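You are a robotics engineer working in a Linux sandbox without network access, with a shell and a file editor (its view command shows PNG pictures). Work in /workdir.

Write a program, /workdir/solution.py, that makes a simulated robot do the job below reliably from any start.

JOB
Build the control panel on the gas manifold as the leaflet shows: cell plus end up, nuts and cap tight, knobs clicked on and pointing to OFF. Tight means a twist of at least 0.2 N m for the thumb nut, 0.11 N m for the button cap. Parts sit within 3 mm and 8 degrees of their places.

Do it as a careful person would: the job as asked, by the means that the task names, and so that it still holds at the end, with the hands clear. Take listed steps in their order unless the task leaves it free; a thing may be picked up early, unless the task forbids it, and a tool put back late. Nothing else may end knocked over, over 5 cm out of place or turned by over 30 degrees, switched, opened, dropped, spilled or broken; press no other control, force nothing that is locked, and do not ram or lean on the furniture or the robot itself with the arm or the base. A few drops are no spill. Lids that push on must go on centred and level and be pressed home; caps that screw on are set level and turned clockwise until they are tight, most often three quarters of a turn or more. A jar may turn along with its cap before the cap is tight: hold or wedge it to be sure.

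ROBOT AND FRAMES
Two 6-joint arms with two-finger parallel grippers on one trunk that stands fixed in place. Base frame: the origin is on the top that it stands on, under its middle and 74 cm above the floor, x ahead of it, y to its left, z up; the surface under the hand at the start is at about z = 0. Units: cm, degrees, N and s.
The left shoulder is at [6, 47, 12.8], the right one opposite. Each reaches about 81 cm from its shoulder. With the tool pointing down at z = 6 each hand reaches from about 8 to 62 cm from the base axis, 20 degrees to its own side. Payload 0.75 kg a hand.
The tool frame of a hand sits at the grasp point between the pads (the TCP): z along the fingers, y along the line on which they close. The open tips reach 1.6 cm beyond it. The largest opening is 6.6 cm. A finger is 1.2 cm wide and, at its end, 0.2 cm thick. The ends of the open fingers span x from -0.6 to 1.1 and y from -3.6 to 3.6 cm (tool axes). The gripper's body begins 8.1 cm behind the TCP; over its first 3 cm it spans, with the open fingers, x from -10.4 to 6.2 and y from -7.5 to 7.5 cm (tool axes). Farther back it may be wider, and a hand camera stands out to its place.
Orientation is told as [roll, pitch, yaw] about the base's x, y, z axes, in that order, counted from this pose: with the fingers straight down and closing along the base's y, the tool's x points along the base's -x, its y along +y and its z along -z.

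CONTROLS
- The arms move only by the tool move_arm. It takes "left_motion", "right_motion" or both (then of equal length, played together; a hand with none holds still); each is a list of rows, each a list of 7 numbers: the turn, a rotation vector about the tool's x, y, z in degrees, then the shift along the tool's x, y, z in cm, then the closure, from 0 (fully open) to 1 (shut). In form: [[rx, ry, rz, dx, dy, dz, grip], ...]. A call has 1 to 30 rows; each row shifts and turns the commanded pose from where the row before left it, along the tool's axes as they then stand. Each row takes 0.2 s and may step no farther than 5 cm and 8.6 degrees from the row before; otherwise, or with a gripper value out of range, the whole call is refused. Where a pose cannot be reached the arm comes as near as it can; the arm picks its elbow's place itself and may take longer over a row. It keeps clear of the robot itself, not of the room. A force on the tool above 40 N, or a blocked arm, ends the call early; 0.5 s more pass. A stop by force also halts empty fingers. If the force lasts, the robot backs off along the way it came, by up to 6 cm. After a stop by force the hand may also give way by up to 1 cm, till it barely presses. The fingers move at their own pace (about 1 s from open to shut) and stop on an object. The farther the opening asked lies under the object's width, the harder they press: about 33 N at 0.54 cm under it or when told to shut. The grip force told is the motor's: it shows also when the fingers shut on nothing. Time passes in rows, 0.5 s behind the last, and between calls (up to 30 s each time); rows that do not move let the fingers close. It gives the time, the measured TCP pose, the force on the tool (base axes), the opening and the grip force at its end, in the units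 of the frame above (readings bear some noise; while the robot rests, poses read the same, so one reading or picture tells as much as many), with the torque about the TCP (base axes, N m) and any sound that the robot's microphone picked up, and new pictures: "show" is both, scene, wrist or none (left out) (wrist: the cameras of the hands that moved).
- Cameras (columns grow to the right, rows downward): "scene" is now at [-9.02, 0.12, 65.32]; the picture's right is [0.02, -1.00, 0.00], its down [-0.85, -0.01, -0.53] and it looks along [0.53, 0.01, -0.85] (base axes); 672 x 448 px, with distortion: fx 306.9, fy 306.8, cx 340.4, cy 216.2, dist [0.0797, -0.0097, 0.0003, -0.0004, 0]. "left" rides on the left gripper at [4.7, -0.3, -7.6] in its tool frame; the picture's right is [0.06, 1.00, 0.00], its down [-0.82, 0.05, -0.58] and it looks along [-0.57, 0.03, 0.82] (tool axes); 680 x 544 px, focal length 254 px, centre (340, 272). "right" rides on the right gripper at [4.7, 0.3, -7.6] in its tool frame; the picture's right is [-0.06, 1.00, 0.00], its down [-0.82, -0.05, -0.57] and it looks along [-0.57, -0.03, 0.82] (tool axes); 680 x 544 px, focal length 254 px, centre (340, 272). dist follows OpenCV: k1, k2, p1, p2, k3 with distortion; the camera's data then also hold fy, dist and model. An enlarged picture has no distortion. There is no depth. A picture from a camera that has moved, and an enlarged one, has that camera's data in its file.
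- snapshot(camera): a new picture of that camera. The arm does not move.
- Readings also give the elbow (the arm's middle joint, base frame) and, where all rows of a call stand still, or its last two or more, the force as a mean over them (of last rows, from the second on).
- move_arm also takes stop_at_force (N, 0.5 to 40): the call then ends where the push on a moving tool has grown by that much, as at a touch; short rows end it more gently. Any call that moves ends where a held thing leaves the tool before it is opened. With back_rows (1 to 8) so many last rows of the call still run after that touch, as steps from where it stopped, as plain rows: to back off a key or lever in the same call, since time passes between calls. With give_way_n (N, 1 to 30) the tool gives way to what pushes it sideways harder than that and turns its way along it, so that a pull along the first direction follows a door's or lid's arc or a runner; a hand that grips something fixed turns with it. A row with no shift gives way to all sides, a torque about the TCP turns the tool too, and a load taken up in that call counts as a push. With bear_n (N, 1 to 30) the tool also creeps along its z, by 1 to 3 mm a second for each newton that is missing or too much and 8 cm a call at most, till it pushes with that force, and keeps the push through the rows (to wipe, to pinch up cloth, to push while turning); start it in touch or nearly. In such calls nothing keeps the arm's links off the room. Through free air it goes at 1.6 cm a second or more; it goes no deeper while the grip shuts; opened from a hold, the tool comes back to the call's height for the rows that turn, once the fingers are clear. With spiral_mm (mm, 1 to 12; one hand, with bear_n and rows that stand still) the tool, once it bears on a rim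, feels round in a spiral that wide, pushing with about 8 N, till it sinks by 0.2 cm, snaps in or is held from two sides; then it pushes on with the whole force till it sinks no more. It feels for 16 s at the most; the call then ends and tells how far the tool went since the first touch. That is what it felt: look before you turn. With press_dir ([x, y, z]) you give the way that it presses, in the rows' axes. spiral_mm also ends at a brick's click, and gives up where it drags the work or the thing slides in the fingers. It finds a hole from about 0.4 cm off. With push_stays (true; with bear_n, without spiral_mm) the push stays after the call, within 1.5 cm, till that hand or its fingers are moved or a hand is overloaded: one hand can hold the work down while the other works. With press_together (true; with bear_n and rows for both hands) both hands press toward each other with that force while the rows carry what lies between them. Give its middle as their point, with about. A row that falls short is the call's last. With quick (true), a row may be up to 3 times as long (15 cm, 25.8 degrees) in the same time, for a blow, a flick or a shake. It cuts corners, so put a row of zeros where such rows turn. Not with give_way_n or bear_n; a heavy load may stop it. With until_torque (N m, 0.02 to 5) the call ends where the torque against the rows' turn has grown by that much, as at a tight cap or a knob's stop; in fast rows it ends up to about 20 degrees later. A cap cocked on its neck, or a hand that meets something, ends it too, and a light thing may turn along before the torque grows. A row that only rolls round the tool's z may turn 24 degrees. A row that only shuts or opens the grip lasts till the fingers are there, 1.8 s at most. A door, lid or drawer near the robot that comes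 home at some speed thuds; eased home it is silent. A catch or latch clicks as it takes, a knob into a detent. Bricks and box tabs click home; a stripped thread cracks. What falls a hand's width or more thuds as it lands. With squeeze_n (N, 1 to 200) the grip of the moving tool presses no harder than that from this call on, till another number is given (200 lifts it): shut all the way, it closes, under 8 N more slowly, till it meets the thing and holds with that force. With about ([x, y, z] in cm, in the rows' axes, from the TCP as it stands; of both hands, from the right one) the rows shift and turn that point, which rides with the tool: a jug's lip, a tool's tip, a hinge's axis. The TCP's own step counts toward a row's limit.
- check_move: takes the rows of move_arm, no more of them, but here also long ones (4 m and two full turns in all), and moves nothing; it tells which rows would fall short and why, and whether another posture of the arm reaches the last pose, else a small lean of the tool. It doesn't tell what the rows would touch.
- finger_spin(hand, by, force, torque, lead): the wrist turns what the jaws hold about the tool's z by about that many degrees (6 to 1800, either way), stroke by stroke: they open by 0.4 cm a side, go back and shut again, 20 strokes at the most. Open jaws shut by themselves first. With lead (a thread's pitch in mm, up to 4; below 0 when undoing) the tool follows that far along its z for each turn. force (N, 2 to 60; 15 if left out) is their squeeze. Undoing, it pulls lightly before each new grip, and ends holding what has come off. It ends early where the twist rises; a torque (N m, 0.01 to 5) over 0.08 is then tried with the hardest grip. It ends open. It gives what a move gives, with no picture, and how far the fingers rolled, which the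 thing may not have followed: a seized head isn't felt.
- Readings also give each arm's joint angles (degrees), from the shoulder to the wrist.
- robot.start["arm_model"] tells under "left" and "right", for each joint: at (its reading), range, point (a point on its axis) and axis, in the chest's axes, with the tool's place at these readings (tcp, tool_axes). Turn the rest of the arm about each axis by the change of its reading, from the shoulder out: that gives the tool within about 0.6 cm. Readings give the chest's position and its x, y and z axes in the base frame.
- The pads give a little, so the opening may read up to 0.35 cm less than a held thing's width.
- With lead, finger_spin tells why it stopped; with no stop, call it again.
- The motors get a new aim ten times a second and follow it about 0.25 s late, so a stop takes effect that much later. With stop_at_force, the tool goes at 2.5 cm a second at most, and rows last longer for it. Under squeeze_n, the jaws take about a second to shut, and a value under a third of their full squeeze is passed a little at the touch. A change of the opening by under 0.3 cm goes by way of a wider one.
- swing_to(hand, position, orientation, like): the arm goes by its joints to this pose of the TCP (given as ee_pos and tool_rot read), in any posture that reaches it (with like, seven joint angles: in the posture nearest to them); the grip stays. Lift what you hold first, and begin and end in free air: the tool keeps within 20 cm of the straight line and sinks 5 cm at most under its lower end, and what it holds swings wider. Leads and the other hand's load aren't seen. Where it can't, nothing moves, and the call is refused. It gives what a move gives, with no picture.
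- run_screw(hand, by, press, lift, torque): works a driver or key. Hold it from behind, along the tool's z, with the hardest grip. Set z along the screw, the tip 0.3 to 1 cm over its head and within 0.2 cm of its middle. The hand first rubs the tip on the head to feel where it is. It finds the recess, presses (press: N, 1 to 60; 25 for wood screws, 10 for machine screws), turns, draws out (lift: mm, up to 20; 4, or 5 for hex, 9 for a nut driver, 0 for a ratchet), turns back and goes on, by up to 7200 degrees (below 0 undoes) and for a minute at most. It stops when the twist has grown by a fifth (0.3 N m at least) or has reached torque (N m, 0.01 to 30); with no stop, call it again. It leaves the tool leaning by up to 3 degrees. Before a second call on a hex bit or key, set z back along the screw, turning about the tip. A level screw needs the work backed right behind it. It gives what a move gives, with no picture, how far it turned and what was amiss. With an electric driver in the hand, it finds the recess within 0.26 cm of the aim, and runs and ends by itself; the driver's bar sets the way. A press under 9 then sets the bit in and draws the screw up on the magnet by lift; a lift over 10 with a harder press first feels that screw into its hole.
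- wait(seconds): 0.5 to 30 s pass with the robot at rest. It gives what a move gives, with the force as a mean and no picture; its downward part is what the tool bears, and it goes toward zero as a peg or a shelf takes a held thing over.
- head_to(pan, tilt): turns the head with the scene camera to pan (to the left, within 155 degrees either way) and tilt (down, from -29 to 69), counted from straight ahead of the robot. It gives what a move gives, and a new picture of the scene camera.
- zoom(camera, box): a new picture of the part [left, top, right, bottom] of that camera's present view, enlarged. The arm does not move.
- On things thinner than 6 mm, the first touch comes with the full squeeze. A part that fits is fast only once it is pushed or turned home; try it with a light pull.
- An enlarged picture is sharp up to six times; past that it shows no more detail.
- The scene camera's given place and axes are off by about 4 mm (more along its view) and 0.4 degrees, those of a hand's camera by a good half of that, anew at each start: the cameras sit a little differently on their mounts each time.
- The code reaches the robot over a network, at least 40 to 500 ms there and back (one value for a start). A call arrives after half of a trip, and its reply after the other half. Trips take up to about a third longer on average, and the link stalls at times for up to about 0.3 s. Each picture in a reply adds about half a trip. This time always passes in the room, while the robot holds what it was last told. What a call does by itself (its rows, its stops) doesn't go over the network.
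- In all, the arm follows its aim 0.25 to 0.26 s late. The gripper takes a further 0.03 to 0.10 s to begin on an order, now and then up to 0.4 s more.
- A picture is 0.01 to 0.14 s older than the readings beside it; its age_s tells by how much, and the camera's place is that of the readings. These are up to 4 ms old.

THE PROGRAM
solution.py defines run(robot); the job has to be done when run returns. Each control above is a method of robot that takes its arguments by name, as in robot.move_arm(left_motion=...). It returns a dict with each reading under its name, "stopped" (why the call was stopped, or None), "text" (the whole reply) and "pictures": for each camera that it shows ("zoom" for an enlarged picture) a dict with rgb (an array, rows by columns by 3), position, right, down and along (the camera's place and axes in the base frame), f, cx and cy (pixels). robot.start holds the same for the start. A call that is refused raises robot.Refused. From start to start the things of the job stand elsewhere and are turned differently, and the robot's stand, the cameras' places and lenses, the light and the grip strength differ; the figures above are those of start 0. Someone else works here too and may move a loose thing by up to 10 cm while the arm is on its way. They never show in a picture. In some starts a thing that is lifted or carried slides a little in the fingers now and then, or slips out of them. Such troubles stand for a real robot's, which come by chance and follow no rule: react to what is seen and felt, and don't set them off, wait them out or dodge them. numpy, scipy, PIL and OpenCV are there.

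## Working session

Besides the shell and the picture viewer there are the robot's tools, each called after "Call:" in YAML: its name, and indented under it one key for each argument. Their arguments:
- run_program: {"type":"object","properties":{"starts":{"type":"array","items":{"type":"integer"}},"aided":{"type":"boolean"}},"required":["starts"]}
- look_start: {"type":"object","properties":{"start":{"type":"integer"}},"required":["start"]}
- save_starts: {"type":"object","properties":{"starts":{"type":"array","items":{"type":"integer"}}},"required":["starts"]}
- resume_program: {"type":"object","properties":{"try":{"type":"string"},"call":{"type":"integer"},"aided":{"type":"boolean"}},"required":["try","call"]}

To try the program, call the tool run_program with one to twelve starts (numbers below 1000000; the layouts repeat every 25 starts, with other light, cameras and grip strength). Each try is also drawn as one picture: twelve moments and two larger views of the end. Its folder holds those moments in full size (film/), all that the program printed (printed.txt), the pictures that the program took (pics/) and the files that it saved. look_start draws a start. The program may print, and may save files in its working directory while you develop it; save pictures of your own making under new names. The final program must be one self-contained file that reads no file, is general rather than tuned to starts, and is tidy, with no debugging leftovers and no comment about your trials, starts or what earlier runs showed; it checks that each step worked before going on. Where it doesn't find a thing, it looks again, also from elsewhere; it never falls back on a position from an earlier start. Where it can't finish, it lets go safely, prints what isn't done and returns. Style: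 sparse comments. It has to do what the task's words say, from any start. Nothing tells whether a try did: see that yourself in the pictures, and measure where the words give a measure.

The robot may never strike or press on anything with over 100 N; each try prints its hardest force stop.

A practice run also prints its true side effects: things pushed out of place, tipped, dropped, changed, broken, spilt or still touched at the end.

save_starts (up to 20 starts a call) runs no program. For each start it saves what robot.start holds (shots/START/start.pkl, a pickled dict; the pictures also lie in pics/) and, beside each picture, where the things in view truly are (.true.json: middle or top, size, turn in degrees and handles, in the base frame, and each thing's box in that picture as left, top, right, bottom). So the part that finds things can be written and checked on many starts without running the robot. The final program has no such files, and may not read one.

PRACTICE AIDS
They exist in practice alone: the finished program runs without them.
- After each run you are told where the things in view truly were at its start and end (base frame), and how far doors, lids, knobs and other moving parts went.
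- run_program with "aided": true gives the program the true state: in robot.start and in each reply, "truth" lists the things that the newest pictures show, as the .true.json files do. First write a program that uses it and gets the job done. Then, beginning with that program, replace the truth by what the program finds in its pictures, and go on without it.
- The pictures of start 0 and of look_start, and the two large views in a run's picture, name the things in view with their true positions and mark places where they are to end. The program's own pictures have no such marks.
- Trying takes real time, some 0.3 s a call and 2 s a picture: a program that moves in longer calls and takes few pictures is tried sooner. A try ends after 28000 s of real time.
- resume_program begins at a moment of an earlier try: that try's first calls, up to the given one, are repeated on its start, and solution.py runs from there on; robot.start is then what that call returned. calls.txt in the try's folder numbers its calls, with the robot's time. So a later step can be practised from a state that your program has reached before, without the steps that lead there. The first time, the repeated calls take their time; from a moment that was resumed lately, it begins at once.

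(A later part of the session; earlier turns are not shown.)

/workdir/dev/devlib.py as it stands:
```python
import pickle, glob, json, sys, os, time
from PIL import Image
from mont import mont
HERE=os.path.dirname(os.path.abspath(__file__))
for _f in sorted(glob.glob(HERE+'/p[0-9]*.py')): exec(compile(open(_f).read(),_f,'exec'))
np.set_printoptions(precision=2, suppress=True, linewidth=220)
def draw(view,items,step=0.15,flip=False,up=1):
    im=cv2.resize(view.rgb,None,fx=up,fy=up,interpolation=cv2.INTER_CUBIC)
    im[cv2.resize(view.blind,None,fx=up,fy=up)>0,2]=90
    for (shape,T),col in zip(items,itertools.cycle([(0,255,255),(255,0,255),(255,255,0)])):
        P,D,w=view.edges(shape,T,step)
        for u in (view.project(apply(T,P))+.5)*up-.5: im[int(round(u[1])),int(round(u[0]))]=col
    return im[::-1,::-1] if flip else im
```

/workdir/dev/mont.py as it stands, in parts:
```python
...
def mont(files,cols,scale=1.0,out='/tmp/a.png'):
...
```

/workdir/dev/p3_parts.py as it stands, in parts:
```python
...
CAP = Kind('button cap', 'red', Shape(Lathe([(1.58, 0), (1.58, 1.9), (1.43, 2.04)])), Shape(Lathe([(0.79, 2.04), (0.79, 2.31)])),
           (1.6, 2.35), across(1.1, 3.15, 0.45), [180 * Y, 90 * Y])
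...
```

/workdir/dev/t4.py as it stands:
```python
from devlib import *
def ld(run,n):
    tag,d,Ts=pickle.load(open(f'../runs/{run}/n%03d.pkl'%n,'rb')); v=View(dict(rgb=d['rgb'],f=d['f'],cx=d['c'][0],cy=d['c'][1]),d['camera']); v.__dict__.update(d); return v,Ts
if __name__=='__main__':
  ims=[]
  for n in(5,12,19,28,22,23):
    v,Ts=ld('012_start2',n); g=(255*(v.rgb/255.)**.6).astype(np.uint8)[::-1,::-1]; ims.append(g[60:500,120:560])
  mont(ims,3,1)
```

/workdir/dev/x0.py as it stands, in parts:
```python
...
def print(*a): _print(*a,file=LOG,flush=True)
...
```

Call:
resume_program:
  try: "016_start0"
  call: 267
  aided: true

```text
start 0: the program ran to its end; ended at 552 s after 40 calls; force stops 0; side effects: none; picture: runs/017_start0/film.png
truly, at the start (base frame, cm): panel fascia middle [14.6, -3.3, 0.9], turned -97.0 degrees; gas valve middle [29.7, -10.2, 2.6], turned 29.0 degrees; dial ring middle [48.1, -1.5, 0.6], turned -49.0 degrees; gas valve middle [45.7, -28.6, 2.6], turned -113.0 degrees; dial ring middle [28.7, 38.8, 0.6], turned 140.0 degrees; gas valve middle [48.4, -10.0, 2.6], turned -171.0 degrees; dial ring middle [59.1, 33.2, 0.6], turned -121.0 degrees; gas valve middle [42.1, -38.2, 2.6], turned -78.0 degrees; dial ring middle [17.1, 22.0, 0.6], turned 159.0 degrees; igniter cell middle [52.5, -39.4, 2.5], turned 121.0 degrees; valve knob middle [48.1, 19.9, 1.3], turned -12.0 degrees; valve knob middle [45.3, 45.2, 1.3], turned -44.0 degrees; valve knob middle [46.7, 33.0, 1.3], turned 67.0 degrees; valve knob middle [35.0, 26.2, 1.3], turned -170.0 degrees; thumb nut middle [48.4, -16.6, 0.9], turned 50.0 degrees; thumb nut middle [30.5, -44.3, 0.9], turned -135.0 degrees
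truly, at the end (base frame, cm): panel fascia middle [40.1, -0.2, 4.5], turned -90.0 degrees; gas valve middle [40.9, -6.9, 4.7], turned -90.0 degrees; dial ring middle [48.1, -1.5, 0.6], turned -49.0 degrees; gas valve middle [40.9, 6.8, 4.7], turned -90.0 degrees; dial ring middle [28.7, 38.8, 0.6], turned 140.0 degrees; gas valve middle [40.9, 0.0, 4.7], turned -89.0 degrees; dial ring middle [59.1, 33.2, 0.6], turned -121.0 degrees; dial ring middle [40.2, 13.4, 6.0], turned -167.0 degrees; igniter cell middle [52.5, -39.4, 2.5], turned 121.0 degrees; valve knob middle [48.1, 19.9, 1.3], turned -12.0 degrees; valve knob middle [45.3, 45.2, 1.3], turned -44.0 degrees; valve knob middle [46.7, 33.0, 1.3], turned 67.0 degrees; valve knob middle [40.3, 13.5, 7.3], turned -90.0 degrees; thumb nut middle [48.4, -16.6, 0.9], turned 50.0 degrees; thumb nut middle [30.5, -44.3, 0.9], turned -135.0 degrees; button cap middle [59.2, -36.6, 1.2], turned 138.0 degrees
```

```bash
cd /workdir/runs/017_start0 && cat log.txt | cut -c1-700
```

```text
 499.7     lower [ 0.05 -0.05  2.28 -0.33 -0.6  -0.12] [ 2.3 -2.4 -0.7]
 501.7     lower [ 0.08 -0.07  2.13 -0.42 -0.82  0.28] [0.2 1.1 0.2]
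 503.0     lower [ 0.04 -0.03  1.88 -0.32 -0.72  0.27] [ 0.2 -1.   1. ]
 504.3     lower [ 0.03 -0.01  1.73 -0.42 -0.71  0.27] [ 0.1 -1.5  1.5]
 505.6     lower [ 0.11  0.07  1.53 -0.13 -0.81  0.06] [ 0.4 -1.4  1.6]
 506.8     lower [-0.04  0.09  1.31 -0.13 -0.49 -0.44] [ 1.2 -0.2  0.9]
 508.2     lower [ 0.    0.05  1.1  -0.13 -0.49 -0.44] [1.1 0.5 1.3]
 509.5     lower [ 0.01  0.04  0.9  -0.24 -0.59 -0.35] [ 1.5 -1.3  1.9]
 510.8     lower [ 0.02  0.01  0.57 -0.14 -0.49 -0.36] [1.1 1.1 1.1]
 512.2     lower [ 0.05  0.    0.4  -0.24 -0.59 -0.36] [0.9 0.2 2.9]
       call 277 move_arm {} {'heard': 'snap'}
 513.6     lower [ 0.09  0.09  0.27 -0.04 -0.59 -0.37] [-0.3  2.4  6.7]
 514.9     lower [ 0.09  0.05  0.25 -0.24 -0.58 -0.46] [-1.6  1.4 14.6]
       call 279 zoom {'camera': 'left', 'box': [219, 136, 470, 337]} {'2.71 times; it has an f, cx and cy of its own': ''}
 514.9 #001 hand 0.8 [ 0.1   0.03 -0.04 -0.41  3.34  0.15]
   now [-0.01  0.08  0.3   0.16  2.76 -0.63]
       call 280 snapshot {'camera': 'left'} {'taken': ''}
[{'name': 'valve knob', 'centre': [40.2, 13.5, 7.3], 'size': [3.7, 3.7, 2.6], 'yaw': -91.0, 'tilt': 1, 'foot_top_z': [6.0, 8.6]}]
       call 283 snapshot {'camera': 'left'} {'taken': ''}
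[{'name': 'valve knob', 'centre': [40.2, 13.5, 7.3], 'size': [3.7, 3.7, 2.6], 'yaw': -91.0, 'tilt': 0, 'foot_top_z': [6.0, 8.6]}]
[ 0.24 -0.    3.98] [ 1.7 -1.1  1.8]
[0.17 0.07 3.68] [ 1.2 -1.3  0.8]
[0.18 0.06 3.64] [ 1.  -0.9  1.4]
[0.16 0.02 3.4 ] [ 0.7 -1.2  0.8]
[0.17 0.02 3.23] [ 0.1 -1.4  1. ]
[0.2  0.01 3.  ] [ 0.7 -1.1  0.7]
[ 0.22 -0.06  2.84] [-0.4  0.4 10.3]
[ 0.21 -0.06  2.84] [ 0.4  0.2 11.1]
[ 0.24 -0.09  2.83] [ 0.2  0.1 15.2]
[ 0.24 -0.11  2.83] [-2.8  1.  17.8]
[ 0.25 -0.11  2.82] [-1.6  2.6 19. ]
[ 0.27 -0.13  2.81] [-2.5  3.2 20.3]
[ 0.28 -0.12  2.81] [-2.1  3.5 22.5]
[ 0.29 -0.14  2.81] [-3.2  2.9 25.6]
[ 0.3  -0.16  2.81] [-3.5  4.5 28.6]
[ 0.32 -0.19  2.81] [-3.1  4.2 29.8]
[ 0.33 -0.19  2.8 ] [-4.1  4.7 32.2]
[ 0.35 -0.21  2.79] [-5.7  4.9 33.9]
[ 0.39 -0.27  2.81] [-5.9  5.8 37.1]
       call 306 snapshot {'camera': 'left'} {'taken': ''}
[{'name': 'valve knob', 'centre': [40.3, 13.5, 7.3], 'size': [3.7, 3.7, 2.6], 'yaw': -90.0, 'tilt': 0, 'foot_top_z': [6.0, 8.6]}]
       call 307 snapshot {'camera': 'scene'} {'taken': ''}
[{'name': 'panel fascia', 'centre': [40.1, -0.2, 4.5], 'size': [40.8, 6.0, 1.8], 'yaw': -90.0, 'tilt': 0, 'foot_top_z': [3.6, 5.4]}, {'name': 'gas valve', 'centre': [40.9, -6.9, 4.7], 'size': [2.4, 3.8, 5.2], 'yaw': -90.0, 'tilt': 0, 'foot_top_z': [2.1, 7.3]}, {'name': 'dial ring', 'centre': [48.1, -1.5, 0.6], 'size': [4.8, 4.8, 1.2], 'yaw': -49.0, 'tilt': 0, 'foot_top_z': [0.0, 1.2]}, {'name': 'gas valve', 'centre': [40.9, 6.8, 4.7], 'size': [2.4, 3.8, 5.2], 'yaw': -90.0, 'tilt': 0, 'foot_top_z': [2.1, 7.3]}, {'name': 'dial ring', 'centre': [28.7, 38.8, 0.6], 'size': [4.8, 4.8, 1.2], 'yaw': 140.0, 'tilt': 0, 'foot_top_z': [0.0, 1.2]}, {'name': 'gas valve', 'centre': [40.9, 0.0, 4.7], 'size'
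```

View /tmp/a.png

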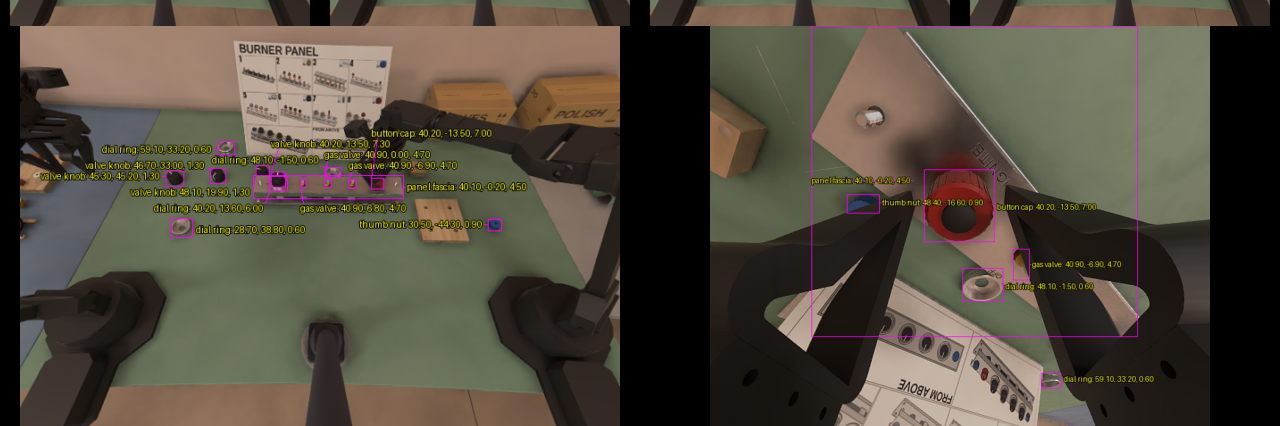

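```bash
cd /workdir/dev && grep -o "{'name': 'button cap[^}]*}" ../runs/017_start0/log.txt; grep -o "{'name': 'igniter[^}]*}" ../runs/017_start0/log.txt;  grep -o "{'name': 'thumb[^}]*}" ../runs/017_start0/log.txt; cat dims.py
```

```text
{'name': 'igniter cell', 'centre': [52.5, -39.4, 2.5], 'size': [1.4, 1.4, 5.0], 'yaw': 121.0, 'tilt': 0, 'foot_top_z': [0.0, 5.1]}
{'name': 'thumb nut', 'centre': [48.4, -16.6, 0.9], 'size': [2.6, 2.6, 1.7], 'yaw': 50.0, 'tilt': 0, 'foot_top_z': [0.0, 1.7]}
{'name': 'thumb nut', 'centre': [30.5, -44.3, 0.9], 'size': [2.6, 2.6, 1.7], 'yaw': -135.0, 'tilt': 0, 'foot_top_z': [0.0, 1.7]}
from t4 import *
from scipy.spatial import cKDTree
def fit_dims(build,m,views,Ts,step,spreads,iters=6,reach=6):
    keys=list(m)
    for it in range(iters):
        sh=build(m); A=np.eye(len(keys))/0.03**2; b=np.zeros(len(keys)); sh2=[build({**m,k:m[k]+.004}) for k in keys]; out=[]
        for i,v in enumerate(views):
            f=refine([v],sh,Ts[i],spreads[i],reach=reach,step=step); T=Ts[i]=f.T; out.append(round(float(f.share),2))
            P,D,w=v.edges(sh,T,step); W=apply(T,P); uv,n=v.normals(W,D@T[:3,:3].T)
            win=max(2,reach-it)
            at,cl=v.nearest_edges(uv,n,win); w=w*cl/(1+(at/(.7*win))**2)**2; J=[]
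            for s2 in sh2:
                P2,D2,_=s2.edges(apply(inv(T),v.eye),step); P3,D3,_=s2.edges(apply(inv(T),v.eye),step); d,j=cKDTree(np.c_[P2,D2*.3]).query(np.c_[P,D*.3])
                dP=P2[j]-P; dP-=D*(dP*D).sum(1,keepdims=True); dP[(d>.06)|(norm(dP,axis=1)>.007)]=0
                J.append(((v.project(apply(T,P+dP))-uv)*n).sum(1)/.004)
            J=np.array(J).T; free=np.array(spreads[i])>.05
            Jp=np.array([((v.project(apply(nudged(T,e*1e-3),P))-uv)*n).sum(1)/1e-3 for e in np.eye(6)[free]]).T
            sw=np.sqrt(w)[:,None]; U,s,_=np.linalg.svd(Jp*sw,full_matrices=False); Q=U[:,s>1e-3*s[0]]; Jr=J*sw; Jr-=Q@(Q.T@Jr); r=at*sw[:,0]; r-=Q@(Q.T@r)
            A+=Jr.T@Jr; b+=Jr.T@r
        d=np.linalg.solve(A,b)
        for k,x in zip(keys,d): m[k]+=x
    print(out); print({k:round(float(x),3) for k,x in m.items()})
    return m
def G(m): return type('G',(),m)
def valve(m):
    g=G(m); a=np.radians(np.linspace(-125,125,11))
    return Shape(box(-1.2,1.2,-1.2,1.2,g.b0,g.b1,bevel=.15,foot=True),Lathe([(g.sr-.13,0),(g.sr,.15),(g.sr,g.b0)]),
      Lathe([(g.cr,g.b1),(g.cr,g.c1-.18),(g.cr-.18,g.c1)]),Lathe([(g.hr,g.c1),(g.hr,g.top)],foot=False),
      (Lathe([(g.nr,1.2),(g.nr,g.n1),(g.n2,g.n3)]),pose((0,0,g.nz),turn(90*Y))))
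def ring(m):
    g=G(m); return Shape(Lathe([(2.4,0),(2.4,g.l)],bore=2.3),Lathe([(g.w,g.l),(g.w,g.h)],bore=g.b,foot=False),Mark((0,0,g.fl),g.hr))
def knob(m):
    g=G(m); return Shape(Lathe([(1.8,0),(1.8,g.s),(g.r1,g.s+.2)]),Lathe([(g.r1,g.s+.2),(g.r2,g.h-.12),(g.r2-.12,g.h)],foot=False),Mark((0,0,g.h),outline=[(g.a,-g.w),(g.b,-g.w),(g.b,g.w),(g.a,g.w)]))
def nut(m):
    g=G(m); return Shape(Lathe([(1.3,g.z),(1.3,g.h)]),Lathe([(g.br,0),(g.br,g.z)]),Mark((0,0,g.h),g.hr))
def cap(m):
    g=G(m); return Shape(Lathe([(1.5,0),(1.5,g.h1),(g.rt,g.h)]),Lathe([(g.br,g.h),(g.br,g.bh)]))
def cell(m):
    g=G(m); return Shape(Lathe([(.71,0),(.71,g.a),(.71,g.b),(.71,g.h)]),Lathe([(g.nr,g.h),(g.nr,g.h+.12)]))
def collect(name):
    out=[]
    for run in('012_start2','012_start13'):
        cur=None
        for l in open(f'../runs/{run}/log.txt'):
            w=l.split()
            if len(w)>3 and w[1][0]=='#':
                if w[2]!='hand': cur=l
                if name in cur:
                    v,Ts=ld(run,int(w[1][1:])); T=Ts[0]
                    if w[2]=='show':
                        v.blind[:]=0; out.append((v,T,'show'))
                    else: out.append((v,T,w[2]))
    return out
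ims=[]
def do(name,build,m,old=()):
    data=collect(name); views=[];Ts=[];sp=[]; sh=build(m)
    for v,T,tag in data:
        if tag=='show':
            c=v.camera[:3,:3]; gs=np.array([shifted(T,a*c[:,0]+b*c[:,1]) for a in np.arange(-.8,.8,.04) for b in np.arange(-.8,.8,.04)]); T=search(v,sh,np.r_[[T],gs],8,.1)[0]
        if tag=='hand': v.cover=[(fingers(round(v.width,1),.07),v.tool)]
        if tag=='look' and T[2,2]<0: T=flat_pose(*T[:2,3])
        s=[1,1,1,.01,.01,5] if tag=='look' else [1,1,1,3,3,5]
        views.append(v); Ts.append(refine([v],sh,T,s,reach=14,step=.06).T); sp.append(s)
    for f,T in old:
        v=View(pickle.load(open('../runs/'+f+'.pkl','rb'))); c=v.camera[:3,:3]; gs=np.array([shifted(T,a*c[:,0]+b*c[:,1]) for a in np.arange(-2,2,.06) for b in np.arange(-2,2,.06)])
        T=search(v,sh,np.r_[[T],gs],10,.15)[0]; views.append(v); sp.append([2,2,2,5,5,5]); Ts.append(refine([v],sh,T,sp[-1],reach=14,step=.06).T); data.append((v,T,'show'))
    m=fit_dims(build,m,views,Ts,.05,sp)
    print('z on table',np.array([T[2,3] for T,d in zip(Ts,data) if d[2]=='look']))
    for tag in('look','show'):
        i=[k for k,d in enumerate(data) if d[2]==tag][-1]; ims.append(draw(views[i],[(build(m),Ts[i])],flip=True,step=.03)[50:500,120:560])
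do('valve',valve,dict(b0=.8,b1=3.0,sr=.45,cr=.75,c1=3.85,hr=.33,top=5.2,nr=.5,n1=2.25,n2=.25,n3=2.6,nz=1.95))
do('ring',ring,dict(l=.25,w=2.33,h=1.2,b=2.0,fl=.25,hr=.84))
do('knob',knob,dict(s=.55,r1=1.7,r2=1.63,h=2.6,a=.29,b=1.5,w=.11))
do('nut',nut,dict(z=.5,h=1.7,br=.77,hr=.33))
do('cap',cap,dict(h1=1.9,rt=1.3,h=2.1,br=.72,bh=2.4),[('006_start0/cap',flat_pose(59.2,-36.6))])
do('cell',cell,dict(a=3.7,b=4.65,h=4.92,nr=.24),[('006_start0/cell',flat_pose(52.5,-39.4))])
mont(ims,4,.76)
```

```bash
cd /workdir && grep -rho '"name": "button cap"[^}]*}' runs/017_start0/pics runs/016_start0/film shots 2>/dev/null | head -2; python3 - <<'E'
import json,glob
for f in glob.glob('/workdir/runs/01[67]_start0/**/*.json',recursive=True)+glob.glob('/workdir/shots/**/*.true.json',recursive=True)+glob.glob('/workdir/pics/**/*.true.json',recursive=True):
    s=open(f).read()
    if 'button cap' in s: i=s.index('button cap'); print(f,' '.join(s[i:i+400].split())); break
E
cd dev; cat > t6.py <<'E'
from t4 import *
ims=[]
for n in (27,32,33,39):
    v,Ts=ld('016_start0',n); v.rgb=(255*(v.rgb/255.)**.6).astype(np.uint8); v.blind[:]=0
    im=draw(v,[(CAP.shape,Ts[0])],.04,True,1); ims.append(im[40:500,110:570]); print(Ts[0][:3,3])
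mont(ims,4,.9)
E
python3 t6.py
```

```text
[ 59.35 -35.96  -0.16]
[21.77 -0.03 -0.07]
[21.77  0.2   1.93]
[ 40.35 -13.02   5.48]
```

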